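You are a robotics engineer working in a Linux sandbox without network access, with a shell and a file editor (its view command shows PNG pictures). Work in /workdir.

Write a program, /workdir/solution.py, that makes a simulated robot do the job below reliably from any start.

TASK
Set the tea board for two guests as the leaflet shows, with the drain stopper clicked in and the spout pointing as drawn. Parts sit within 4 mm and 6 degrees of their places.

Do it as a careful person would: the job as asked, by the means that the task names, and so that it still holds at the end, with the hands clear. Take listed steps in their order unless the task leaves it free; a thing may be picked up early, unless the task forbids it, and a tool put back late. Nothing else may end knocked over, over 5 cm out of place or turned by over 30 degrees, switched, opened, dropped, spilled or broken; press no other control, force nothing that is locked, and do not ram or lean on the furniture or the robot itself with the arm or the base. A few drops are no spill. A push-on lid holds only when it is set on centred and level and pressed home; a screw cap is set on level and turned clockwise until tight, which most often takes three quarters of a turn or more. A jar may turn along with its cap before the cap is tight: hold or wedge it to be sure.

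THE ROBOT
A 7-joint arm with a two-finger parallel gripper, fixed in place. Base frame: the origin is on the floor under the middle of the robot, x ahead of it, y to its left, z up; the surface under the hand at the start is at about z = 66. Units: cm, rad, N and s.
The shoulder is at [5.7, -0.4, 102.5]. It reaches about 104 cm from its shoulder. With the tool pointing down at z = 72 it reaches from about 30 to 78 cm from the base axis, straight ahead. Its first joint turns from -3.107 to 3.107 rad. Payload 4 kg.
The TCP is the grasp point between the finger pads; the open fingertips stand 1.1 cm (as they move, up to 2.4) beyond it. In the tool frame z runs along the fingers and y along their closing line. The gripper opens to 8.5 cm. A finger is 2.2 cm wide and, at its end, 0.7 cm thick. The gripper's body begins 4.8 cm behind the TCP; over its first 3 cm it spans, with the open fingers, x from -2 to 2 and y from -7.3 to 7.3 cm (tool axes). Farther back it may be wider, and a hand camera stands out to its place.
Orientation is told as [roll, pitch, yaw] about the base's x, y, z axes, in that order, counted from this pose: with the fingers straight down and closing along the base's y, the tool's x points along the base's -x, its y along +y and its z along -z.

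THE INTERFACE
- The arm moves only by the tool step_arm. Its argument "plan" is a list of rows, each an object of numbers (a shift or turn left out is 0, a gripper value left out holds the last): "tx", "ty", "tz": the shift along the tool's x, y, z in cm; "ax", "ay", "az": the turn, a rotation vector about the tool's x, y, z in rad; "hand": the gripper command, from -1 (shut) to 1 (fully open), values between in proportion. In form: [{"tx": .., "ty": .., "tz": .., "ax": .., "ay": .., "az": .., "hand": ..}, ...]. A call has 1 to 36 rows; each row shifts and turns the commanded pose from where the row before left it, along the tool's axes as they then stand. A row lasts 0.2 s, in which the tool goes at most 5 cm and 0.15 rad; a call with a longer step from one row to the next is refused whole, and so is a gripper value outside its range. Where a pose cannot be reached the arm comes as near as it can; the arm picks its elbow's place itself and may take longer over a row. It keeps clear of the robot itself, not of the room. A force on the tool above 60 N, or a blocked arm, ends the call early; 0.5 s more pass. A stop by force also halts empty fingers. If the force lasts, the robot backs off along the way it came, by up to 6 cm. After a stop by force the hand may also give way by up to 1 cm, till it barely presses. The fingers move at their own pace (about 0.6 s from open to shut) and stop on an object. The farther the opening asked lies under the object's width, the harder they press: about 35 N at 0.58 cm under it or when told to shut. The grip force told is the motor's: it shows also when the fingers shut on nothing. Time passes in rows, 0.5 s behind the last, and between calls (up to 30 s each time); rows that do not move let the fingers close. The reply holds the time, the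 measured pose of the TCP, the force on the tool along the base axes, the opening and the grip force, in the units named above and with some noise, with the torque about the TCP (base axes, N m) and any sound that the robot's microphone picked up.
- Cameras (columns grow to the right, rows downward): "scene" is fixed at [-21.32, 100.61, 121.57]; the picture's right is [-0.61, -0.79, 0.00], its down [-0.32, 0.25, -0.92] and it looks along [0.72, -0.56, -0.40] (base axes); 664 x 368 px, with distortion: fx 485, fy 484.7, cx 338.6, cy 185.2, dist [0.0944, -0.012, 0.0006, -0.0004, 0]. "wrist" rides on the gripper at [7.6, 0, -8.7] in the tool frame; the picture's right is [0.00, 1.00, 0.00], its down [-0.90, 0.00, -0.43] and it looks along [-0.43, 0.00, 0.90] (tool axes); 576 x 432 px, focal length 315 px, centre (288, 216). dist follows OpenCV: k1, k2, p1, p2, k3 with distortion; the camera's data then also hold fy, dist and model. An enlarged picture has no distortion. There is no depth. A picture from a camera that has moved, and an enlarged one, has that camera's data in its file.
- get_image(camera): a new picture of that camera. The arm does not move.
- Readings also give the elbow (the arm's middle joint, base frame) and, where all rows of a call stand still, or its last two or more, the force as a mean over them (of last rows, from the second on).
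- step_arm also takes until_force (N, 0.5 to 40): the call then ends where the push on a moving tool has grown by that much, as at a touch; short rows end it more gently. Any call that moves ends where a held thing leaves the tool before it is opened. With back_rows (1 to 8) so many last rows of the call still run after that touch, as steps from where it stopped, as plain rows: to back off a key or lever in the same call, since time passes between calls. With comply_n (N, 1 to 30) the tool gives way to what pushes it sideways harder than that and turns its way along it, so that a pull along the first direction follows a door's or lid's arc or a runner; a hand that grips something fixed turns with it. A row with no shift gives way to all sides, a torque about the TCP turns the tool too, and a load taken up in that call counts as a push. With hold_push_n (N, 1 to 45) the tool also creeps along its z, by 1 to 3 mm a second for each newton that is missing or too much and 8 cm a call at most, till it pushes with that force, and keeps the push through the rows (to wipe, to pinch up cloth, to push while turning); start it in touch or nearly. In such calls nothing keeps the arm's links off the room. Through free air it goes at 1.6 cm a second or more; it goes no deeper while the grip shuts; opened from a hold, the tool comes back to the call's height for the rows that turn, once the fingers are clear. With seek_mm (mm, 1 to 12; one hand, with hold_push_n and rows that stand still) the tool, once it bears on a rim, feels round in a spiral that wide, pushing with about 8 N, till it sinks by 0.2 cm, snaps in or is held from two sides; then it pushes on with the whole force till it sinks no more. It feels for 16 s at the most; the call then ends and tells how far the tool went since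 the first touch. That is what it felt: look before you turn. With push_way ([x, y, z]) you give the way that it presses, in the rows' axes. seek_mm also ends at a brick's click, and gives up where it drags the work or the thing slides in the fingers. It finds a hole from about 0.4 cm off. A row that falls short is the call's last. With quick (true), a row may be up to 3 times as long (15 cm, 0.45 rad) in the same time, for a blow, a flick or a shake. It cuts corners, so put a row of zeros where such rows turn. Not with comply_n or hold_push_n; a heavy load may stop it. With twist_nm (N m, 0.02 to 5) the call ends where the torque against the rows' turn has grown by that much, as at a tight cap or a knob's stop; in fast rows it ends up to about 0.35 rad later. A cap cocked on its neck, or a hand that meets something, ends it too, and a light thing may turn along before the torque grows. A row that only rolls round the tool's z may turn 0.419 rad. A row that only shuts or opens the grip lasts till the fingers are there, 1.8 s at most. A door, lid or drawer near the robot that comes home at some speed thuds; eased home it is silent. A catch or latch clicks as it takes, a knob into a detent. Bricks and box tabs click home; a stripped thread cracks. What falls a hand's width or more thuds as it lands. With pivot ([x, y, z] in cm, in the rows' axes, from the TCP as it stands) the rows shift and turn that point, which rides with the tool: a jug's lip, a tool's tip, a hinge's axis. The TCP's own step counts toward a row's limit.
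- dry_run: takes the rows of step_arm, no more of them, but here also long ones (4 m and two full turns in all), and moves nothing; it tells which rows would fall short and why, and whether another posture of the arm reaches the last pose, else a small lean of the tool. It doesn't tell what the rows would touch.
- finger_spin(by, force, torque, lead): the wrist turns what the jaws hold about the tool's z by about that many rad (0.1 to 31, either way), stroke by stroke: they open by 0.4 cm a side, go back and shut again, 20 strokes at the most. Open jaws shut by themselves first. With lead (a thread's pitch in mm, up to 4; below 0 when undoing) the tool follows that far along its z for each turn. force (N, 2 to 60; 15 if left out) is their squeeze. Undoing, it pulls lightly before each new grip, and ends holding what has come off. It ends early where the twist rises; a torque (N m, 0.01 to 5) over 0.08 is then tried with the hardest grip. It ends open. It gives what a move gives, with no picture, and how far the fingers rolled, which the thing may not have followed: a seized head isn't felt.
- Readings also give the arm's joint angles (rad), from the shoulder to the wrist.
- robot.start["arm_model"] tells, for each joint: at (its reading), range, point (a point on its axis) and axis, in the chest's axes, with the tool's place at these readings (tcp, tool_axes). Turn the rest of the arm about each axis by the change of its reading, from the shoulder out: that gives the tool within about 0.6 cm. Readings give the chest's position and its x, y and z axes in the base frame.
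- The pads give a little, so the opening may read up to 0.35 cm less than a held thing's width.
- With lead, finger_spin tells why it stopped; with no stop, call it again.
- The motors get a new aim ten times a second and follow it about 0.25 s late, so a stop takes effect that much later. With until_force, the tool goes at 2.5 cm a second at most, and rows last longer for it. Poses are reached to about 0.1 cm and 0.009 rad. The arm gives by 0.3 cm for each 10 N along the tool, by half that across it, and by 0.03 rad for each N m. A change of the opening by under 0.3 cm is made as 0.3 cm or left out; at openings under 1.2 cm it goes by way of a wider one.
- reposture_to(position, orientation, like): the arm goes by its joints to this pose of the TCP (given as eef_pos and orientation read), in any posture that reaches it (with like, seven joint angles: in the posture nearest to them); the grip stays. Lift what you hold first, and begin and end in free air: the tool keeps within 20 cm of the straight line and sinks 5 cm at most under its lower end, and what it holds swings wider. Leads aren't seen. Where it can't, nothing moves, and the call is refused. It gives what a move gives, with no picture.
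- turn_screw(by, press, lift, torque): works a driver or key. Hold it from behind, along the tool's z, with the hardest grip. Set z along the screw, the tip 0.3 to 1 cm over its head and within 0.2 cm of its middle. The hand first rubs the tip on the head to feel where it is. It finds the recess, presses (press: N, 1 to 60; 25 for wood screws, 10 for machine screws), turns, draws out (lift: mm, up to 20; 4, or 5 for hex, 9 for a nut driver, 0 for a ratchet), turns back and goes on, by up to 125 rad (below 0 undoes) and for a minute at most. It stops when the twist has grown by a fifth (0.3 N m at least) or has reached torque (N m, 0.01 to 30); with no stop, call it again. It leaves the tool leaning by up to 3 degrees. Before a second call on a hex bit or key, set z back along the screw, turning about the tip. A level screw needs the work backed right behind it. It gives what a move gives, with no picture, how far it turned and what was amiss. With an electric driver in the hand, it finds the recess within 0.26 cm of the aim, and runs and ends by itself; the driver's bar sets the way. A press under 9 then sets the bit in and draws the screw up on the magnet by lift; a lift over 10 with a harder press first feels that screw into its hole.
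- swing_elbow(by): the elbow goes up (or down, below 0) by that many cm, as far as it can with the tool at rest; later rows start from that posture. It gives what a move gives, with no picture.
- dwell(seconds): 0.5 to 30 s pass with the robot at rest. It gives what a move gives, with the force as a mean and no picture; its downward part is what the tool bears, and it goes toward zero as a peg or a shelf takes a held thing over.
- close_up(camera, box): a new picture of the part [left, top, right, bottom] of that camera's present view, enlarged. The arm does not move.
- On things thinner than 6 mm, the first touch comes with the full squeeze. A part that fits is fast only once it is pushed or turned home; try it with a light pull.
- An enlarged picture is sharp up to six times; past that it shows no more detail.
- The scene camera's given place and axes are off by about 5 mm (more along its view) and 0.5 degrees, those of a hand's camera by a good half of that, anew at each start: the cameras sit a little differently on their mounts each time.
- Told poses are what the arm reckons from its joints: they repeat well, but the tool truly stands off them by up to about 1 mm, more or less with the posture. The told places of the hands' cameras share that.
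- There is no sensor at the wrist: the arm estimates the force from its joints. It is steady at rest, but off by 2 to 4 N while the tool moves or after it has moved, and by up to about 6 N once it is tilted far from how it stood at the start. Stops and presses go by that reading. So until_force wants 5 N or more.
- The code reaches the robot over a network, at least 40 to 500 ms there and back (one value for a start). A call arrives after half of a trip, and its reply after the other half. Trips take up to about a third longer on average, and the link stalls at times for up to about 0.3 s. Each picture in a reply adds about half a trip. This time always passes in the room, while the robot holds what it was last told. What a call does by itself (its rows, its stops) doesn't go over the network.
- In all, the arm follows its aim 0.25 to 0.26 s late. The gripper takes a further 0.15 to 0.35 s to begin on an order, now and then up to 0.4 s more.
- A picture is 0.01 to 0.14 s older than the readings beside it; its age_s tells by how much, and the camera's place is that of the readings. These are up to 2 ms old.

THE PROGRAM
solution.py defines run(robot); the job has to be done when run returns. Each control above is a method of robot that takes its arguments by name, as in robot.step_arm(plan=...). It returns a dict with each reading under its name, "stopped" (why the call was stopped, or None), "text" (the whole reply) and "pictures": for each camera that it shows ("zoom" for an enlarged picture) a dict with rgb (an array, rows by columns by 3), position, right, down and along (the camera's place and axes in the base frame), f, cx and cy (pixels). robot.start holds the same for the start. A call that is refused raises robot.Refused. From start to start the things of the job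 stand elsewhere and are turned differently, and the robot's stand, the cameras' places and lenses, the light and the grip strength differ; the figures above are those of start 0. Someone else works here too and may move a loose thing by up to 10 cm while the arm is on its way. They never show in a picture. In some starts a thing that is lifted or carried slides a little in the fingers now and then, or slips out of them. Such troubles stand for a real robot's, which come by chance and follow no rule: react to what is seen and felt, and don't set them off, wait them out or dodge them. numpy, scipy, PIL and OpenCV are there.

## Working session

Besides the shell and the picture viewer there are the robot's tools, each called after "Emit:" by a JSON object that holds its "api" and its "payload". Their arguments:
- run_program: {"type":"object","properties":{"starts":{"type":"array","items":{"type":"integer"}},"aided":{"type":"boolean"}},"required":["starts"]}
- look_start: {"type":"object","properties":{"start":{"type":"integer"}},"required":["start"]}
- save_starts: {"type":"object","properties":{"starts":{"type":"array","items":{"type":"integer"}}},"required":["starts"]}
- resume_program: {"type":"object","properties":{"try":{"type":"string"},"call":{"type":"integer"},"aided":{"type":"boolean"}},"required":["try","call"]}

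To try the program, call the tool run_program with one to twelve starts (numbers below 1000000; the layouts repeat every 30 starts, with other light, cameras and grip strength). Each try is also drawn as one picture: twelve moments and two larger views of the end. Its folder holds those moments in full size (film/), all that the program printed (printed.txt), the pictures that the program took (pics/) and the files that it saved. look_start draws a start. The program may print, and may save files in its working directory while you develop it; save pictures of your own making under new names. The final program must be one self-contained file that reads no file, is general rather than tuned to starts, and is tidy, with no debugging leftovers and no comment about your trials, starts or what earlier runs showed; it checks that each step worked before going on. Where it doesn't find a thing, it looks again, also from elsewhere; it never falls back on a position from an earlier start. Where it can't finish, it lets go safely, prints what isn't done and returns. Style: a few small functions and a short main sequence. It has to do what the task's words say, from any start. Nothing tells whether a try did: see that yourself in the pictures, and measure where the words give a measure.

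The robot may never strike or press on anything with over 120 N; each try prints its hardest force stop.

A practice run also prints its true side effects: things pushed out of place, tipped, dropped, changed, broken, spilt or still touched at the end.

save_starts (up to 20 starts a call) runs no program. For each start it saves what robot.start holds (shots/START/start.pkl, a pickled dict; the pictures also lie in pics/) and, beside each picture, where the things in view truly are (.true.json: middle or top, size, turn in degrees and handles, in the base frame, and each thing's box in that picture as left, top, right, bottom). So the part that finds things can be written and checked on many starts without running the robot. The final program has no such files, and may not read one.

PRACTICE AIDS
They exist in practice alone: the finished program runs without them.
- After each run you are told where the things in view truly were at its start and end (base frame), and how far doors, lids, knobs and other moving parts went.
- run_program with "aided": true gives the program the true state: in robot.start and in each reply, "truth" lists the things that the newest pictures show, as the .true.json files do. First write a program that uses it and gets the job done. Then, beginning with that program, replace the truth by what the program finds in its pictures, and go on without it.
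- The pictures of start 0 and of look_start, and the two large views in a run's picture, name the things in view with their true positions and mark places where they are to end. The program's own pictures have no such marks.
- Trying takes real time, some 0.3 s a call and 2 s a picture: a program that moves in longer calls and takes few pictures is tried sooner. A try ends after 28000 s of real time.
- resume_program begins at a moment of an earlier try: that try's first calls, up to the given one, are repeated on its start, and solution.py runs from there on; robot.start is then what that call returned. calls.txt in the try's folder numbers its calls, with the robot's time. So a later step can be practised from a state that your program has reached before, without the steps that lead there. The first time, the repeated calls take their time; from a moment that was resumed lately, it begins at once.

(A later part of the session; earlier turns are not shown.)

Emit:
{"api": "run_program", "payload": {"starts": [12,13,14,15,16,18,19,2], "aided": true}}

```text
start 12: the program ran to its end; ended at 548 s after 317 calls; force stops 0; side effects: none; picture: runs/017_start12/film.png
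truly, at the start (base frame, cm): draining tea board middle [65.5, 32.0, 68.7], turned -90.0 degrees; bamboo grate middle [61.7, 65.0, 67.4], turned -110.0 degrees; twin coaster middle [70.5, 7.2, 66.6], turned -83.0 degrees; tall aroma cup middle [47.3, 46.8, 68.6], turned -51.0 degrees; wide tasting cup middle [49.4, 29.6, 67.5], turned -23.0 degrees; bamboo grate middle [86.4, -13.4, 67.4], turned -69.0 degrees; twin coaster middle [86.5, 12.5, 66.6], turned -129.0 degrees; tall aroma cup middle [48.3, 40.5, 68.6], turned -89.0 degrees; wide tasting cup middle [46.9, 20.6, 67.5], turned -84.0 degrees; clay teapot middle [62.1, 8.2, 68.5], turned -90.0 degrees; clay teapot lid middle [52.7, 8.4, 67.4], turned -97.0 degrees; sharing pitcher middle [70.1, -3.3, 69.3], turned -88.0 degrees; leaf sieve middle [61.4, -2.3, 67.3], turned -92.0 degrees; clay tortoise middle [62.2, -11.2, 67.3], turned 91.0 degrees; drain stopper middle [51.2, 14.3, 66.9], turned -82.0 degrees
truly, at the end (base frame, cm): draining tea board middle [65.5, 32.0, 68.7], turned -90.0 degrees; bamboo grate middle [65.4, 24.6, 71.9], turned -90.0 degrees; twin coaster middle [59.8, 39.5, 72.1], turned 90.0 degrees; tall aroma cup middle [59.8, 42.2, 75.0], turned -31.0 degrees; wide tasting cup middle [59.8, 22.0, 73.9], turned -15.0 degrees; bamboo grate middle [65.4, 39.4, 71.9], turned -90.0 degrees; twin coaster middle [59.9, 24.7, 72.1], turned 90.0 degrees; tall aroma cup middle [60.0, 27.5, 75.0], turned -59.0 degrees; wide tasting cup middle [59.8, 36.8, 73.9], turned -84.0 degrees; clay teapot middle [70.7, 39.8, 74.0], turned -90.0 degrees; clay teapot lid middle [70.8, 39.8, 77.2], turned -127.0 degrees; sharing pitcher middle [71.2, 28.1, 74.8], turned -67.0 degrees; leaf sieve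 middle [71.2, 28.1, 77.8], turned -72.0 degrees; clay tortoise middle [70.5, 20.8, 72.7], turned -89.0 degrees; drain stopper middle [68.5, 24.5, 69.1], turned -119.0 degrees; leaflet middle [90.8, 41.9, 79.3], turned -86.0 degrees
the coaster slipped out of the fingers
worst 14 lid 0.32 stopper 0.05 tortoise 1.00 stopper 0.00

start 13: the program ran to its end; ended at 514 s after 294 calls; force stops 0; side effects: none; picture: runs/017_start13/film.png
truly, at the start (base frame, cm): draining tea board middle [60.5, 32.0, 68.7], turned -90.0 degrees; bamboo grate middle [57.8, 68.9, 67.4], turned 50.0 degrees; twin coaster middle [65.4, 6.8, 66.6], turned -86.0 degrees; tall aroma cup middle [46.4, 49.1, 68.6], turned -96.0 degrees; wide tasting cup middle [43.2, 32.7, 67.5], turned -97.0 degrees; bamboo grate middle [80.4, -14.7, 67.4], turned -96.0 degrees; twin coaster middle [74.2, 4.8, 66.6], turned -87.0 degrees; tall aroma cup middle [42.0, 40.4, 68.6], turned -96.0 degrees; wide tasting cup middle [45.0, 25.3, 67.5], turned -106.0 degrees; clay teapot middle [56.6, 8.0, 68.5], turned -104.0 degrees; clay teapot lid middle [62.5, -3.3, 67.4], turned -11.0 degrees; sharing pitcher middle [82.7, 1.8, 69.3], turned -63.0 degrees; leaf sieve middle [43.4, 14.1, 67.3], turned -93.0 degrees; clay tortoise middle [63.3, -12.1, 67.3], turned -44.0 degrees; drain stopper middle [51.4, -5.8, 66.9], turned 124.0 degrees
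truly, at the end (base frame, cm): draining tea board middle [60.5, 32.0, 68.7], turned -90.0 degrees; bamboo grate middle [60.4, 24.6, 71.9], turned 90.0 degrees; twin coaster middle [54.9, 39.5, 72.1], turned -90.0 degrees; tall aroma cup middle [55.1, 27.7, 75.0], turned -36.0 degrees; wide tasting cup middle [54.8, 36.8, 73.9], turned -107.0 degrees; bamboo grate middle [60.4, 39.4, 71.9], turned -90.0 degrees; twin coaster middle [55.0, 24.8, 72.1], turned -90.0 degrees; tall aroma cup middle [54.8, 42.3, 75.0], turned -75.0 degrees; wide tasting cup middle [55.0, 22.1, 73.9], turned -95.0 degrees; clay teapot middle [65.7, 39.6, 74.0], turned -90.0 degrees; clay teapot lid middle [65.7, 39.6, 77.2], turned 18.0 degrees; sharing pitcher middle [66.0, 28.0, 74.8], turned -33.0 degrees; leaf sieve middle [66.0, 28.1, 77.8], turned -12.0 degrees; clay tortoise middle [65.4, 20.8, 72.7], turned -90.0 degrees; drain stopper middle [63.5, 24.5, 69.1], turned 154.0 degrees; leaflet middle [89.6, 43.6, 79.3], turned -76.0 degrees
worst 14 tall cup 0.36 stopper 0.05 wide cup 0.00 stopper 0.00

start 14: the program ran to its end; ended at 1006 s after 537 calls; force stops 0; side effects: none; picture: runs/017_start14/film.png
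truly, at the start (base frame, cm): draining tea board middle [60.5, 42.0, 68.7], turned -90.0 degrees; bamboo grate middle [52.5, 74.0, 67.4], turned -25.0 degrees; twin coaster middle [65.5, 16.7, 66.6], turned -91.0 degrees; tall aroma cup middle [41.0, 54.2, 68.6], turned 87.0 degrees; wide tasting cup middle [41.9, 35.7, 67.5], turned -59.0 degrees; bamboo grate middle [80.8, 4.7, 67.6], turned -99.0 degrees; twin coaster middle [79.8, 21.7, 66.6], turned 133.0 degrees; tall aroma cup middle [44.0, 44.7, 68.6], turned -95.0 degrees; wide tasting cup middle [44.0, 25.2, 67.5], turned -89.0 degrees; clay teapot middle [56.4, 16.6, 68.5], turned -97.0 degrees; clay teapot lid middle [48.6, 14.9, 67.4], turned -99.0 degrees; sharing pitcher middle [64.1, 5.2, 69.3], turned -103.0 degrees; leaf sieve middle [55.9, 5.4, 67.3], turned -85.0 degrees; clay tortoise middle [62.5, -3.0, 67.3], turned 9.0 degrees; drain stopper middle [42.7, 19.2, 66.9], turned -128.0 degrees
truly, at the end (base frame, cm): draining tea board middle [60.5, 42.0, 68.7], turned -90.0 degrees; bamboo grate middle [60.4, 34.6, 71.9], turned -90.0 degrees; twin coaster middle [54.9, 49.5, 72.1], turned -90.0 degrees; tall aroma cup middle [55.0, 32.0, 75.0], turned -83.0 degrees; wide tasting cup middle [55.0, 37.4, 73.9], turned 110.0 degrees; bamboo grate middle [60.4, 49.4, 71.9], turned -90.0 degrees; twin coaster middle [55.0, 34.8, 72.1], turned 90.0 degrees; tall aroma cup middle [54.9, 52.2, 75.0], turned -75.0 degrees; wide tasting cup middle [54.9, 46.8, 73.9], turned -70.0 degrees; clay teapot middle [65.7, 49.6, 74.0], turned -90.0 degrees; clay teapot lid middle [65.7, 49.4, 77.2], turned -19.0 degrees; sharing pitcher middle [65.9, 38.0, 74.8], turned -82.0 degrees; leaf sieve middle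 [66.0, 38.0, 77.8], turned -45.0 degrees; clay tortoise middle [65.4, 30.7, 72.7], turned -90.0 degrees; drain stopper middle [63.5, 34.5, 69.1], turned -137.0 degrees; leaflet middle [87.1, 51.1, 79.3], turned -90.0 degrees
the teapot does not sit right
worst 14 wide cup 0.30 stopper 0.05 tall cup 0.00 stopper 0.00
the coaster cannot be made out in the hand
the coaster cannot be made out in the hand
the coaster cannot be made out in the hand
the coaster cannot be made out in the hand
the wide cup is not where it was
the wide cup was not found
the wide cup is not where it was
the wide cup was not found
the wide cup is not where it was
the wide cup was not found
the wide cup is not where it was
the wide cup could not be set in its place
not done: wide cup, tall cup

start 15: the program ran to its end; ended at 673 s after 376 calls; force stops 0; side effects: none; picture: runs/017_start15/film.png
truly, at the start (base frame, cm): draining tea board middle [50.5, 27.0, 68.7], turned -90.0 degrees; bamboo grate middle [56.1, 65.2, 67.4], turned -173.0 degrees; twin coaster middle [55.5, 2.5, 66.6], turned -90.0 degrees; tall aroma cup middle [36.8, 56.0, 68.6], turned 173.0 degrees; wide tasting cup middle [34.4, 24.6, 67.5], turned -98.0 degrees; bamboo grate middle [72.0, -15.5, 67.4], turned 91.0 degrees; twin coaster middle [67.4, 3.3, 66.6], turned 10.0 degrees; tall aroma cup middle [31.8, 36.5, 68.6], turned -64.0 degrees; wide tasting cup middle [32.5, 15.4, 67.5], turned -20.0 degrees; clay teapot middle [47.0, 3.4, 68.5], turned -84.0 degrees; clay teapot lid middle [39.1, 3.1, 67.4], turned -91.0 degrees; sharing pitcher middle [55.5, -8.1, 69.3], turned -95.0 degrees; leaf sieve middle [47.1, -9.1, 67.3], turned -77.0 degrees; clay tortoise middle [54.0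, -17.3, 67.3], turned -100.0 degrees; drain stopper middle [34.0, 6.3, 66.9], turned 0.0 degrees
truly, at the end (base frame, cm): draining tea board middle [50.5, 27.0, 68.7], turned -90.0 degrees; bamboo grate middle [50.4, 19.6, 71.9], turned 90.0 degrees; twin coaster middle [45.0, 19.8, 72.1], turned -90.0 degrees; tall aroma cup middle [45.0, 37.2, 75.0], turned -177.0 degrees; wide tasting cup middle [45.0, 17.1, 73.9], turned -79.0 degrees; bamboo grate middle [50.4, 34.4, 71.9], turned 90.0 degrees; twin coaster middle [44.9, 34.5, 72.1], turned 90.0 degrees; tall aroma cup middle [45.1, 22.4, 75.0], turned -43.0 degrees; wide tasting cup middle [45.0, 31.8, 73.9], turned -9.0 degrees; clay teapot middle [55.5, 34.4, 74.0], turned -89.0 degrees; clay teapot lid middle [55.6, 34.4, 77.2], turned -61.0 degrees; sharing pitcher middle [56.0, 23.2, 74.8], turned -55.0 degrees; leaf sieve middle [56.1, 23.2, 77.8], turned -47.0 degrees; clay tortoise middle [55.5, 15.8, 72.7], turned -90.0 degrees; drain stopper middle [53.5, 19.5, 69.1], turned 9.0 degrees; leaflet middle [77.9, 35.7, 79.3], turned -85.0 degrees
the teapot does not sit right
the teapot does not sit right
the teapot does not sit right
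worst 14 teapot 0.27 stopper 0.05 teapot 1.00 stopper 0.00

start 16: the program ran to its end; ended at 561 s after 297 calls; force stops 0; side effects: none; picture: runs/017_start16/film.png
truly, at the start (base frame, cm): draining tea board middle [55.5, 37.0, 68.7], turned -90.0 degrees; bamboo grate middle [48.1, 66.1, 67.4], turned 68.0 degrees; twin coaster middle [61.7, 13.3, 66.6], turned -87.0 degrees; tall aroma cup middle [38.4, 46.1, 68.6], turned -175.0 degrees; wide tasting cup middle [39.4, 38.6, 67.5], turned -104.0 degrees; bamboo grate middle [76.8, -7.9, 67.4], turned -168.0 degrees; twin coaster middle [69.0, 12.5, 66.6], turned -90.0 degrees; tall aroma cup middle [36.9, 19.8, 68.6], turned 70.0 degrees; wide tasting cup middle [36.8, 28.4, 67.5], turned -88.0 degrees; clay teapot middle [51.8, 12.8, 68.5], turned -98.0 degrees; clay teapot lid middle [62.5, -5.4, 67.4], turned -54.0 degrees; sharing pitcher middle [76.6, 12.7, 69.3], turned -172.0 degrees; leaf sieve middle [47.5, 1.3, 67.3], turned -63.0 degrees; clay tortoise middle [49.5, -7.6, 67.3], turned 61.0 degrees; drain stopper middle [44.2, 12.4, 66.9], turned -73.0 degrees
truly, at the end (base frame, cm): draining tea board middle [55.5, 37.0, 68.7], turned -90.0 degrees; bamboo grate middle [55.4, 29.6, 71.9], turned 90.0 degrees; twin coaster middle [50.0, 44.5, 72.1], turned -90.0 degrees; tall aroma cup middle [50.0, 47.1, 75.0], turned -154.0 degrees; wide tasting cup middle [50.0, 27.1, 73.9], turned -114.0 degrees; bamboo grate middle [55.4, 44.4, 71.9], turned -90.0 degrees; twin coaster middle [49.9, 29.8, 72.1], turned -89.0 degrees; tall aroma cup middle [49.9, 32.5, 75.0], turned 110.0 degrees; wide tasting cup middle [50.0, 41.7, 73.9], turned -93.0 degrees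; clay teapot middle [60.8, 44.4, 74.0], turned -89.0 degrees; clay teapot lid middle [60.8, 44.4, 77.2], turned -3.0 degrees; sharing pitcher middle [61.0, 33.1, 74.8], turned -156.0 degrees; leaf sieve middle [61.0, 33.1, 77.8], turned -63.0 degrees; clay tortoise middle [60.4, 25.5, 72.7], turned -90.0 degrees; drain stopper middle [58.5, 29.5, 69.1], turned -64.0 degrees; leaflet middle [85.5, 48.7, 79.3], turned -85.0 degrees
worst 14 coaster 0.22 stopper 0.05 coaster 1.00 stopper 0.00

start 18: the program ran to its end; ended at 655 s after 314 calls; force stops 0; side effects: none; picture: runs/017_start18/film.png
truly, at the start (base frame, cm): draining tea board middle [60.5, 42.0, 68.7], turned -90.0 degrees; bamboo grate middle [54.7, 71.4, 67.4], turned -71.0 degrees; twin coaster middle [66.5, 17.4, 66.6], turned -90.0 degrees; tall aroma cup middle [45.4, 56.4, 68.6], turned 16.0 degrees; wide tasting cup middle [42.8, 40.3, 67.5], turned -83.0 degrees; bamboo grate middle [79.9, -4.1, 67.4], turned -100.0 degrees; twin coaster middle [78.1, 14.0, 66.6], turned 11.0 degrees; tall aroma cup middle [41.4, 49.7, 68.6], turned 162.0 degrees; wide tasting cup middle [43.0, 27.9, 67.5], turned -144.0 degrees; clay teapot middle [57.9, 16.7, 68.5], turned -89.0 degrees; clay teapot lid middle [47.0, 19.1, 67.4], turned -85.0 degrees; sharing pitcher middle [63.1, 3.0, 69.3], turned 140.0 degrees; leaf sieve middle [53.7, 5.6, 67.3], turned -78.0 degrees; clay tortoise middle [54.4, -3.1, 67.3], turned -167.0 degrees; drain stopper middle [78.8, 22.0, 66.9], turned 141.0 degrees
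truly, at the end (base frame, cm): draining tea board middle [60.5, 42.0, 68.7], turned -90.0 degrees; bamboo grate middle [60.4, 34.6, 71.9], turned -90.0 degrees; twin coaster middle [54.9, 34.9, 72.1], turned -90.0 degrees; tall aroma cup middle [54.9, 37.6, 75.0], turned 56.0 degrees; wide tasting cup middle [54.8, 46.8, 73.9], turned -94.0 degrees; bamboo grate middle [60.6, 49.4, 71.9], turned -90.0 degrees; twin coaster middle [54.9, 49.5, 72.1], turned 90.0 degrees; tall aroma cup middle [54.9, 52.1, 75.0], turned 170.0 degrees; wide tasting cup middle [54.9, 32.2, 73.9], turned -154.0 degrees; clay teapot middle [65.7, 49.7, 74.0], turned -90.0 degrees; clay teapot lid middle [65.7, 49.7, 77.2], turned -15.0 degrees; sharing pitcher middle [66.1, 38.2, 74.8], turned 170.0 degrees; leaf sieve middle [66.1, 38.3, 77.8], turned -17.0 degrees; clay tortoise middle [65.4, 30.8, 72.7], turned -89.0 degrees; drain stopper middle [63.5, 34.5, 69.1], turned 151.0 degrees; leaflet middle [92.5, 55.1, 79.3], turned -82.0 degrees
the wide cup does not sit right
worst 14 sieve 0.32 stopper 0.05 tortoise 1.00 stopper 0.00

start 19: the program ran to its end; ended at 709 s after 356 calls; force stops 0; side effects: none; picture: runs/017_start19/film.png
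truly, at the start (base frame, cm): draining tea board middle [56.9, 37.8, 68.7], turned 87.0 degrees; bamboo grate middle [50.6, 70.9, 67.4], turned -125.0 degrees; twin coaster middle [57.3, 13.1, 66.6], turned -86.0 degrees; tall aroma cup middle [36.7, 52.1, 68.6], turned 10.0 degrees; wide tasting cup middle [31.4, 32.3, 67.5], turned -174.0 degrees; bamboo grate middle [72.9, -7.7, 67.4], turned -86.0 degrees; twin coaster middle [69.5, 7.4, 66.6], turned 148.0 degrees; tall aroma cup middle [31.2, 40.0, 68.6], turned -119.0 degrees; wide tasting cup middle [37.6, 20.6, 67.5], turned 163.0 degrees; clay teapot middle [47.9, 12.1, 68.5], turned -93.0 degrees; clay teapot lid middle [40.2, 7.8, 67.4], turned -108.0 degrees; sharing pitcher middle [52.5, 0.3, 69.3], turned -86.0 degrees; leaf sieve middle [44.9, -1.3, 67.3], turned -88.0 degrees; clay tortoise middle [51.3, -9.0, 67.3], turned 101.0 degrees; drain stopper middle [38.1, 14.2, 66.9], turned -21.0 degrees
truly, at the end (base frame, cm): draining tea board middle [56.9, 37.8, 68.7], turned 87.0 degrees; bamboo grate middle [57.3, 45.2, 71.9], turned -93.0 degrees; twin coaster middle [63.0, 44.9, 72.1], turned -93.0 degrees; tall aroma cup middle [62.1, 27.5, 75.0], turned 16.0 degrees; wide tasting cup middle [62.4, 32.9, 73.9], turned 163.0 degrees; bamboo grate middle [56.4, 30.5, 71.9], turned -93.0 degrees; twin coaster middle [62.2, 30.2, 72.1], turned -94.0 degrees; tall aroma cup middle [62.9, 42.2, 75.0], turned -142.0 degrees; wide tasting cup middle [63.2, 47.6, 73.9], turned -87.0 degrees; clay teapot middle [51.2, 30.4, 74.0], turned 86.0 degrees; clay teapot lid middle [51.1, 30.4, 77.2], turned -82.0 degrees; sharing pitcher middle [51.7, 42.1, 74.8], turned -39.0 degrees; leaf sieve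 middle [51.7, 42.1, 77.8], turned -41.0 degrees; clay tortoise middle [52.8, 49.4, 72.7], turned 87.0 degrees; leaflet middle [86.7, 37.0, 79.3], turned -89.0 degrees
the teapot does not sit right
the teapot does not sit right
worst 14 lid 0.28 stopper 0.05 teapot 1.00 stopper 0.00

start 2: the program ran to its end; ended at 607 s after 358 calls; force stops 0; side effects: none; picture: runs/017_start2/film.png
truly, at the start (base frame, cm): draining tea board middle [55.5, 32.0, 68.7], turned -90.0 degrees; bamboo grate middle [54.5, 61.3, 67.4], turned -53.0 degrees; twin coaster middle [59.8, 8.3, 66.6], turned -93.0 degrees; tall aroma cup middle [40.7, 21.4, 68.6], turned -55.0 degrees; wide tasting cup middle [39.6, 28.5, 67.5], turned 160.0 degrees; bamboo grate middle [74.6, -14.8, 67.4], turned -94.0 degrees; twin coaster middle [73.9, 6.7, 66.6], turned -178.0 degrees; tall aroma cup middle [39.3, 37.5, 68.6], turned 78.0 degrees; wide tasting cup middle [38.9, 13.7, 67.5], turned 132.0 degrees; clay teapot middle [50.9, 8.3, 68.5], turned -82.0 degrees; clay teapot lid middle [42.1, 4.1, 67.4], turned -123.0 degrees; sharing pitcher middle [55.2, -3.8, 69.3], turned -84.0 degrees; leaf sieve middle [45.7, -4.7, 67.3], turned -165.0 degrees; clay tortoise middle [54.2, -13.5, 67.3], turned -92.0 degrees; drain stopper middle [62.1, -0.2, 66.9], turned 84.0 degrees
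truly, at the end (base frame, cm): draining tea board middle [55.5, 32.0, 68.7], turned -90.0 degrees; bamboo grate middle [55.4, 24.6, 71.9], turned -90.0 degrees; twin coaster middle [49.9, 24.9, 72.1], turned -90.0 degrees; tall aroma cup middle [49.9, 27.5, 75.0], turned -3.0 degrees; wide tasting cup middle [49.9, 22.1, 73.9], turned 39.0 degrees; bamboo grate middle [55.6, 39.4, 71.9], turned -90.0 degrees; twin coaster middle [50.0, 39.4, 72.1], turned -90.0 degrees; tall aroma cup middle [50.1, 42.1, 75.0], turned 99.0 degrees; wide tasting cup middle [50.1, 36.8, 73.9], turned 143.0 degrees; clay teapot middle [60.6, 39.4, 74.0], turned -89.0 degrees; clay teapot lid middle [60.6, 39.3, 77.2], turned -13.0 degrees; sharing pitcher middle [61.0, 28.0, 74.8], turned -54.0 degrees; leaf sieve middle [61.1, 28.0, 77.8], turned -126.0 degrees; clay tortoise middle [60.4, 20.7, 72.7], turned -89.0 degrees; drain stopper middle [58.5, 24.5, 69.1], turned 34.0 degrees; leaflet middle [87.4, 41.8, 79.3], turned -82.0 degrees
the teapot does not sit right
the teapot does not sit right
worst 14 wide cup 0.28 stopper 0.05 teapot 1.00 stopper 0.00
```

```bash
cd /workdir; wc -l src/*.py; cat src/j_steps.py src/z_main.py
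```

```text
   77 src/a_geometry.py
  165 src/b_shapes.py
   39 src/c_hand.py
  244 src/d_vision.py
   54 src/e_find.py
  152 src/f_arm.py
   72 src/g_grasp.py
   84 src/h_scene.py
   96 src/i_survey.py
  249 src/j_steps.py
   43 src/z_main.py
 1275 total
# ---------------------------------------------------------------- handling one part

@dataclass(eq=False)
class Place:
    kind: str
    spot: tuple             # in the frame of what the part stands on
    on: "Place" = None      # None is the board
    slack: float = 0.25     # how far over its seat the part may stand when it is let go
    part: Thing = None

    def base(self, scene):
        return self.on.part if self.on else scene.board

    def pose(self, scene):
        base = self.base(scene).pose
        return upright(*apply(base, self.spot), yaw_of(base))


def viewpoint(hand):
    """Where the hand looks from at what it grips in this pose."""
    return shifted(hand, -11 * hand[:3, 2])


def best_grasp(scene, place):
    """The best grasp of a part for the place, and the period of the yaws that it can be set down with."""
    parts = [place.part] if place.part else [thing for thing in scene.things
                                             if thing.kind == place.kind and not thing.base]
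    for period in (SHAPES[place.kind].period, 0):
        grasps = [choose_grasp(part, place.pose(scene), period, scene.things) for part in parts]
        grasp = min(grasps, key=lambda one: one.cost)
        if grasp.hand is not None:
            break
    return grasp, period


def approach(scene, place):
    """Goes over a part for the place, till it is seen to stand where its grasp was chosen for."""
    checked = set()
    for _ in range(6):
        grasp, period = best_grasp(scene, place)
        part, planned = grasp.part, grasp.part.pose
        if grasp.hand is None:
            draw_nearer(scene, part)
            continue
        view = scene.look_from(viewpoint(part.pose @ grasp.hand))
        scene.measure(view, part)
        missing = [thing for thing in strays(scene, view, part) if thing not in checked]
        for thing in missing:
            relocate(scene, thing)
        checked.update(missing)
        if not missing and stayed(planned, part.pose):
            return grasp, period
    raise Trouble(f"the {place.kind} could not be made out")


def stayed(before, after):
    return apart(before, after) < 0.5 and abs(wrap(yaw_of(after) - yaw_of(before))) < 0.2


def pick_up(scene, grasp):
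    arm, part, planned = scene.arm, grasp.part, grasp.part.pose
    hand = planned @ grasp.hand
    arm.set_opening(grasp.opening)
    arm.follow([drawn_in(shifted(hand, UP * (arm.pose[2, 3] - hand[2, 3]))),
                shifted(hand, UP * (part.shape.height - grasp.grip.lowest + 1.5))], 3)
    scene.measure(scene.look(), part)
    if not stayed(planned, part.pose):
        raise Trouble(f"the {part.kind} has moved")
    hand = part.pose @ grasp.hand
    above = shifted(hand, UP * (part.shape.height - grasp.grip.lowest + 0.8))
    if not arm.arrives([above, hand], 0.5, until_force=10):
        raise Trouble(f"the fingers met something on their way to the {part.kind}")
    arm.set_opening(0)
    if abs(arm.opening - grasp.grip.width) > 0.45:
        arm.set_opening(grasp.opening)
        raise Lost(part, "did not come between the fingers")
    held = np.linalg.inv(arm.pose) @ part.pose
    held[1, 3] = np.linalg.inv(grasp.hand)[1, 3]
    grasp.hand, grasp.origin, part.base, arm.grasp = np.linalg.inv(held), part.pose, None, grasp
    arm.rise(3, 0.8)


def line_up(scene, place, period):
    """Brings the held part over its place, by sight of both; gives the pose that it is to get."""
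    arm, grasp = scene.arm, scene.arm.grasp
    target = choose_release(grasp, place.pose(scene), period, scene.things)
    turn = upright(0, 0, 0, yaw_of(target) - yaw_of(place.pose(scene)))
    scene.travel(shifted(target, UP * 3) @ grasp.hand)
    for _ in range(3):
        view = scene.look()
        scene.measure_held(view)
        scene.measure(view, place.base(scene))
        target = place.pose(scene) @ turn
        if apart(target, grasp.part.pose) < 0.4 and lean_of(grasp.part.pose) < 0.04:
            break
        arm.follow([shifted(target, UP * 3) @ grasp.hand], 1.5)
    return target


def tip_in(scene, target):
    """Dips the grate's outer corner into the board, slides it home there and levels it."""
    arm, axes = scene.arm, scene.board.pose[:3, :3]
    signs = np.sign([(target[:3, 3] - scene.board.pose[:3, 3]) @ axes[:, 0], (SHOULDER - target[:3, 3]) @ axes[:, 1], 0])
    way, corner = axes @ signs, axes @ (signs * (7.25, 9.5, 0))
    downhill = unit(axes @ (signs * (9.5, 7.25, 0)))
    tipped = nudged(target, np.r_[UP * 1.15, np.cross(UP, downhill) * 0.85 / (corner @ downhill)])
    poses = [shifted(tipped, UP * 1.2 - 0.3 * way), shifted(tipped, -0.3 * way), shifted(tipped, 0.2 * way),
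             shifted(target, UP * 0.3 + 0.2 * way)]
    arm.follow([pose @ arm.grasp.hand for pose in poses], 0.2)


def lower(scene, target, slack):
    """Lowers the held part till it bears on something; tells whether that is at the target."""
    arm, grasp = scene.arm, scene.arm.grasp
    if grasp.part.kind == "grate" and abs(wrap(yaw_of(target) - yaw_of(scene.board.pose), np.pi)) < 0.02:
        tip_in(scene, target)
    else:
        arm.follow([shifted(target, UP * 1.1) @ grasp.hand], 0.8)
        arm.follow([shifted(target, UP * 0.8) @ grasp.hand], 0.15)
    for _ in range(2):
        if not arm.touch(shifted(arm.pose, UP * (target[2, 3] - 1 - grasp.part.pose[2, 3]))):
            raise Trouble(f"nothing was felt under the {grasp.part.kind}")
        if grasp.part.pose[2, 3] < target[2, 3] + slack:
            return True
    return False


def let_go(arm):
    """Opens the fingers a little and lifts them clear of the part."""
    part, arm.grasp = arm.grasp.part, None
    part.pose = upright(*part.pose[:3, 3], yaw_of(part.pose))
    arm.set_opening(min(arm.opening + RELEASE_GAP, FULL_OPENING))
    arm.follow([drawn_in(shifted(arm.pose, UP * height)) for height in (0.5, 1.2, 2.2, 3.4, 4.6)], 1.5)


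def set_down(scene, place, period):
    """Sets the held part in its place; gives a view of it there."""
    arm, part = scene.arm, scene.arm.grasp.part
    for last in (False, False, True):
        target = line_up(scene, place, period)
        if lower(scene, target, place.slack if period == part.shape.period else 2) or last:
            break
        arm.rise(2, 0.8)
    hand = arm.pose
    let_go(arm)
    place.part, part.base, part.pose[2, 3] = part, place.base(scene), target[2, 3]
    return scene.look_from(viewpoint(hand))


def error_of(scene, place):
    """How far the part is noted to be from its place; 1 is 4 mm or 6 degrees."""
    target, part = place.pose(scene), place.part
    turn = wrap(yaw_of(part.pose) - yaw_of(target), part.shape.period) if part.shape.period else 0
    shift = np.linalg.norm((part.pose[:3, 3] - target[:3, 3]) * (1, 1, 0.6))
    return max(shift / 0.4, abs(turn) / 0.105, lean_of(part.pose) / 0.06)


def sits_right(scene, place, view, tolerance):
    """Measures a part that was set down against the board."""
    part = place.part
    scene.measure(view, scene.board)
    scene.measure(view, part)
    period = part.shape.period or 1e-6
    turn = yaw_of(part.pose) - yaw_of(place.pose(scene))
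    part.pose = part.pose @ upright(0, 0, 0, wrap(turn, period) - turn)
    return error_of(scene, place) < tolerance


def press_home(scene, stopper):
    """Presses the stopper with the shut fingertips till it snaps in."""
    arm, snaps = scene.arm, scene.arm.snaps
    hand = fingertip_pose(apply(stopper.pose, UP * stopper.shape.height), scene.things)
    arm.set_opening(0)
    scene.travel(shifted(hand, UP * 1))
    arm.touch(shifted(hand, -UP * 0.6))
    for force in (28, 35, 42):
        if arm.snaps == snaps:
            arm.step([{}] * 15, hold_push_n=force, push_way=(-UP @ arm.pose[:3, :3]).tolist())
    arm.rise(3, 0.5)
    arm.rise(4)
    return arm.snaps > snaps


def fingertip_pose(point, things):
    """The easiest hand pose that has the shut fingertips' lowest edge on this point."""
    hands, tilts = [], []
    for tilt, azimuth in product(TILTS[:7], heading_of(point) + np.array([0, -0.6, 0.6])):
        axes = hand_axes(azimuth, tilt)
        hands.append(frame(point + axes @ (min(1.1, 5 * tilt), 0, -fingertip(0)), axes))
        tilts.append(tilt)
    hands = np.array(hands)
    costs = pose_costs(np.array([shifted(hand, UP * 0.7) for hand in hands]), 0, things) + 3 * np.array(tilts)
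    if not np.isfinite(costs.min()):
        raise Trouble("a fingertip cannot get there")
    return hands[costs.argmin()]


def draw_nearer(scene, part):
    """Draws a coaster that cannot be gripped toward the robot, with a fingertip in one of its hollows."""
    if part.kind != "coaster":
        raise Trouble(f"the {part.kind} cannot be gripped where it stands")
    arm, others = scene.arm, [thing for thing in scene.things if thing is not part]
    pulls = [-5 * np.array([np.cos(a), np.sin(a), 0]) for a in heading_of(part.pose[:3, 3]) + np.array([0, -0.5, 0.5])]
    pull = max(pulls, key=lambda way: min(clearance(part.points() + way, others).min(), 2))
    hollow = max(apply(part.pose, [(-2.7, 0, 0.95), (2.7, 0, 0.95)]), key=lambda point: point @ pull)
    hand = fingertip_pose(hollow + 0.3 * unit(pull), others)
    arm.set_opening(0)
    scene.travel(shifted(hand, UP * 1.5))
    arm.touch(shifted(hand, -UP * 0.5))
    arm.arrives([shifted(arm.pose, UP * 0.05 + pull)], 0.4, until_force=10)
    arm.rise(4)
    part.pose = shifted(part.pose, pull)
    relocate(scene, part)


def free_hand(scene):
    """Gets the hand clear; a part that it still holds goes back where it was picked up."""
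    arm, grasp = scene.arm, scene.arm.grasp
    arm.rise(4, 0.8)
    if grasp:
        scene.travel(shifted(grasp.origin, UP * 3) @ grasp.hand)
        arm.touch(shifted(grasp.origin, -UP * 0.5) @ grasp.hand)
        let_go(arm)
        grasp.part.pose = grasp.origin


def fill(scene, place):
    """Gets a part into the place, with further tries where a step goes wrong."""
    trouble = None
    for tolerance in (0.5, 0.5, 0.6, 0.7, 0.8, 0.8, 0.8):
        try:
            if trouble:
                free_hand(scene)
            if isinstance(trouble, Lost):
                relocate(scene, trouble.thing)
            grasp, period = approach(scene, place)
            if not (grasp.part.base and sits_right(scene, place, scene.look(), 0.7 * tolerance)):
                pick_up(scene, grasp)
                if not sits_right(scene, place, set_down(scene, place, period), tolerance):
                    raise Trouble(f"the {place.kind} does not sit right")
            if place.kind == "stopper" and not press_home(scene, place.part):
                raise Trouble("the stopper did not click in")
            return
        except Trouble as newest:
            print(newest)
            trouble = newest
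    raise Trouble(f"the {place.kind} could not be set in its place")


# ---------------------------------------------------------------- the job

def leaflet_places():
    """The leaflet's steps in their order; x runs to the right and y to the back of the board."""
    teapot, pitcher = Place("teapot", (-7.5, 5.2, 5.5)), Place("pitcher", (4.0, 5.5, 5.5))
    coasters = [Place("coaster", (x, -5.6, 5.5)) for x in (-7.3, 7.3)]
    return [Place("stopper", (*DRAIN, 2.15), slack=0.6),
            Place("grate", (-7.3, 0, 4.55)), Place("grate", (7.3, 0, 4.55)),
            teapot, Place("tortoise", (11.3, 5.5, 5.5)), pitcher,
            Place("lid", (0, 0, 4.3), teapot), Place("sieve", (0, 0, 5.0), pitcher),
            *coasters,
            *[Place(kind, (x, 0, 0.92), coaster)
              for kind, x in (("wide cup", 2.7), ("tall cup", -2.7)) for coaster in coasters]]


def misplaced(scene, places):
    """Looks over the board from its left, above and its right; gives the places that are not right."""
    views = [scene.look_from(hand) for hand in beside(scene.board.pose[:3, 3], 32)]
    attest(views, scene.board, scene.without(scene.board))
    wrong = []
    for place in places:
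        hidden = place.kind == "stopper" or any(other.on is place for other in places)
        score = attest(views, place.part, [thing for thing in scene.things if thing is not place.part])
        if (score < 0.3 and not hidden) or error_of(scene, place) > 0.85:
            wrong.append(place)
    return wrong


def run(robot):
    scene, places = Scene(Arm(robot)), leaflet_places()
    to_do = list(places)
    try:
        survey(scene, [place.kind for place in places])
        for _ in range(3):
            while to_do:
                fill(scene, to_do[0])
                to_do.pop(0)
            to_do = misplaced(scene, places)
            if not to_do:
                return
    except Trouble as trouble:
        print(trouble)
    print("not done:", ", ".join(place.kind for place in to_do))
```

```bash
cd /workdir; cat src/h_scene.py src/i_survey.py
```

```text
# ---------------------------------------------------------------- the things on the table

class Scene:
    """The things on the table as they were last seen, and the arm that looks at them."""

    def __init__(self, arm):
        self.arm, self.mount, self.things, self.board = arm, np.eye(4), [], None

    def travel(self, goal):
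        """Takes the hand, and what it holds, over everything to a pose in free air."""
        arm = self.arm
        body, things = hand_points(arm.opening), self.things
        if arm.grasp:
            body = np.vstack([body, apply(np.linalg.inv(arm.pose), arm.grasp.part.points())])
            things = self.without(arm.grasp.part)
        arm.follow(route(arm.pose, drawn_in(goal), body, things), 2.3 if arm.grasp else 4.7)

    def look(self):
        picture = self.arm.robot.get_image(camera="wrist")["pictures"]["wrist"]
        return View(picture, self.arm.pose, self.arm.opening, self.mount)

    def look_from(self, hand):
        """A view from this pose of the empty hand, or from as much higher as keeps it clear."""
        while clearance(apply(drawn_in(hand), hand_points(FULL_OPENING)), self.things).min() < 3:
            hand = shifted(hand, UP * 2)
        self.travel(hand)
        self.arm.set_opening(FULL_OPENING)
        return self.look()

    def without(self, thing):
        """All things but this one and what stands on it."""
        return [other for other in self.things if not rests_on(other, thing)]

    def move(self, thing, pose):
        """Notes a thing's new pose; what stands on it goes along."""
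        change = pose @ np.linalg.inv(thing.pose)
        for other in self.things:
            if rests_on(other, thing):
                other.pose = change @ other.pose

    def fit(self, view, thing, shift, rise=0.03, lean=0.0, turned=np.eye(4)):
        """The thing's fit near its noted pose, with these doubts about its place, height and lean."""
        turn = min(shift / thing.shape.radius, 0.1) if thing.shape.period else 0
        covers = [other for other in self.things
                  if other is not thing and apart(other.pose, thing.pose) < thing.shape.radius + other.shape.radius + 8]
        return fit(view, thing.shape, thing.pose @ turned, (shift, shift, rise, lean, lean, turn), covers)

    def best_fit(self, view, thing, doubts):
        """The fit with the least of the doubts, unless a greater one gives a clearly better fit."""
        best = self.fit(view, thing, *doubts[0])
        for doubt in doubts[1:]:
            seen = self.fit(view, thing, *doubt)
            if seen.support > best.support + 0.08:
                best = seen
        return best

    def measure(self, view, thing):
        """Updates the pose of a standing thing, unless the view hides it."""
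        seen = self.best_fit(view, thing, [(0.15,), (0.6,)])
        if seen.in_view < 0.28:
            return
        if seen.support < thing.shape.least and thing.shape.grips:
            seen = self.fit(view, thing, 0.4, 0.4, 0.06)
        if seen.support < thing.shape.least:
            raise Lost(thing, "is not where it was")
        self.move(thing, seen.pose)
        if thing.kind in ("teapot", "tortoise"):
            reverse = self.fit(view, thing, 0.15, turned=HALF_TURN)
            if reverse.score > seen.score + 0.06:
                self.move(thing, reverse.pose)

    def measure_held(self, view):
        """Updates how the held part lies in the hand."""
        grasp = self.arm.grasp
        seen = self.best_fit(view, grasp.part, [(0.1, 0.08, 0.01), (0.3, 0.4, 0.06), (0.5, 0.7, 0.2)])
        if seen.support < grasp.part.shape.least:
            raise Trouble(f"the {grasp.part.kind} cannot be made out in the hand")
        grasp.part.pose, grasp.hand = seen.pose, np.linalg.inv(seen.pose) @ self.arm.pose


def rests_on(thing, base):
    return thing is base or (thing.base is not None and rests_on(thing.base, base))


# ---------------------------------------------------------------- looking for things

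def on_table(heading, radius):
    return np.array([SHOULDER[0] + radius * np.cos(heading), SHOULDER[1] + radius * np.sin(heading), TABLE_Z])


def over(point, turn, height, tilt=None):
    """The hand, turned so far from straight out, with its camera on the point from this height."""
    azimuth = heading_of(point) + turn
    tilt = tilt or np.clip((np.hypot(*(point - SHOULDER)[:2]) - 45) / 65 * np.cos(turn), 0.2, 0.8)
    axes, back = hand_axes(azimuth, tilt), np.tan(tilt - 0.34) * np.array([np.cos(azimuth), np.sin(azimuth), 0])
    return frame(point + height * (UP - back) - axes @ CAMERA_PLACE, axes)


def beside(point, height):
    """Hand poses that see the point from its left, from above and from its right."""
    hand = over(point, 0, height)
    return [shifted(hand, side * height * hand[:3, 1]) for side in (-0.3, 0, 0.3)]


def fan(scene, turns):
    """Hand poses that overlook the table, near and far, at these turns from the board."""
    headings = heading_of(scene.board.pose[:3, 3]) + np.array(turns)
    return [over(on_table(heading, radius), 0, 42)
            for radius, order in ((50, headings), (78, headings[::-1])) for heading in order]


def find_board(scene):
    """Finds the board and the leaflet from high up; gives the views."""
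    def overview(heading):
        return over(on_table(heading, 82), 0, 56, 0.82)

    arm, views = scene.arm, []
    arm.rise(max(0, TABLE_Z + 38 - arm.pose[2, 3]), 4)
    arm.reposture(overview(0.15))
    for headings in ((0.15, 0.5, 0.85), (1.2, 0.65, 0.3, -0.2), (-0.6, -1.1, 1.6, 2.0)):
        views += [scene.look_from(overview(heading)) for heading in headings]
        things = {thing.kind: thing for thing in find(views, ["board", "leaflet"], [])}
        if len(things) == 2:
            scene.board, scene.things = things["board"], list(things.values())
            return views
    raise Trouble("the board and its leaflet were not found")


def survey(scene, kinds):
    """Finds the board, checks the camera against it, and finds a part for each of the kinds."""
    far, board = find_board(scene), scene.board
    near = [scene.look_from(over(board.pose[:3, 3], turn, height)) for turn, height in ((-1.7, 38), (0, 32), (1.7, 38))]
    near += [scene.look_from(hand) for hand in fan(scene, (0.3, -0.05, -0.4, -0.75))]
    scene.mount, board.pose = calibrate(near + far, board.pose)
    for view in near:
        view.pose = view.told @ scene.mount
    parts = find(near, kinds, scene.things)
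    scene.things += parts
    for kind in dict.fromkeys(kinds):
        for _ in range(kinds.count(kind) - sum(part.kind == kind for part in parts)):
            part = Thing(kind, board.pose)
            part.pose = search(scene, part)
            scene.things.append(part)


def search(scene, thing):
    """The pose of a thing that is not where it was noted; looks there first, then all around."""
    spot = np.r_[thing.pose[:2, 3], TABLE_Z]
    levels = {TABLE_Z}
    if clearance(spot, [scene.board]) < 8 and thing is not scene.board:
        levels |= {TABLE_Z + 2.15, TABLE_Z + 5.5}
    if thing.base:
        levels.add(thing.pose[2, 3])
    known = [other for other in scene.without(thing) if other is not thing.base]
    for hands in (beside(spot, 32), beside(spot, 45), fan(scene, (0.9, 0.55, 0.15, -0.2, -0.55, -0.9, -1.25))):
        found = find([scene.look_from(hand) for hand in hands], [thing.kind], known, levels)
        if found:
            return found[0].pose
    raise Trouble(f"the {thing.kind} was not found")


def relocate(scene, thing):
    scene.move(thing, search(scene, thing))
    if thing.base and clearance(thing.pose[:3, 3], [thing.base]) > 0.5:
        thing.base = None


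def strays(scene, view, part):
    """Updates the other loose parts in view; gives those that are not where they were."""
    missing = []
    for thing in scene.without(part):
        if thing.shape.grips and not thing.base:
            seen = scene.fit(view, thing, 0.25)
            if seen.in_view > 0.7 and seen.support > thing.shape.least + 0.15:
                scene.move(thing, seen.pose)
            elif seen.in_view > 0.5 and seen.score < thing.shape.least - 0.15:
                missing.append(thing)
    return missing
```

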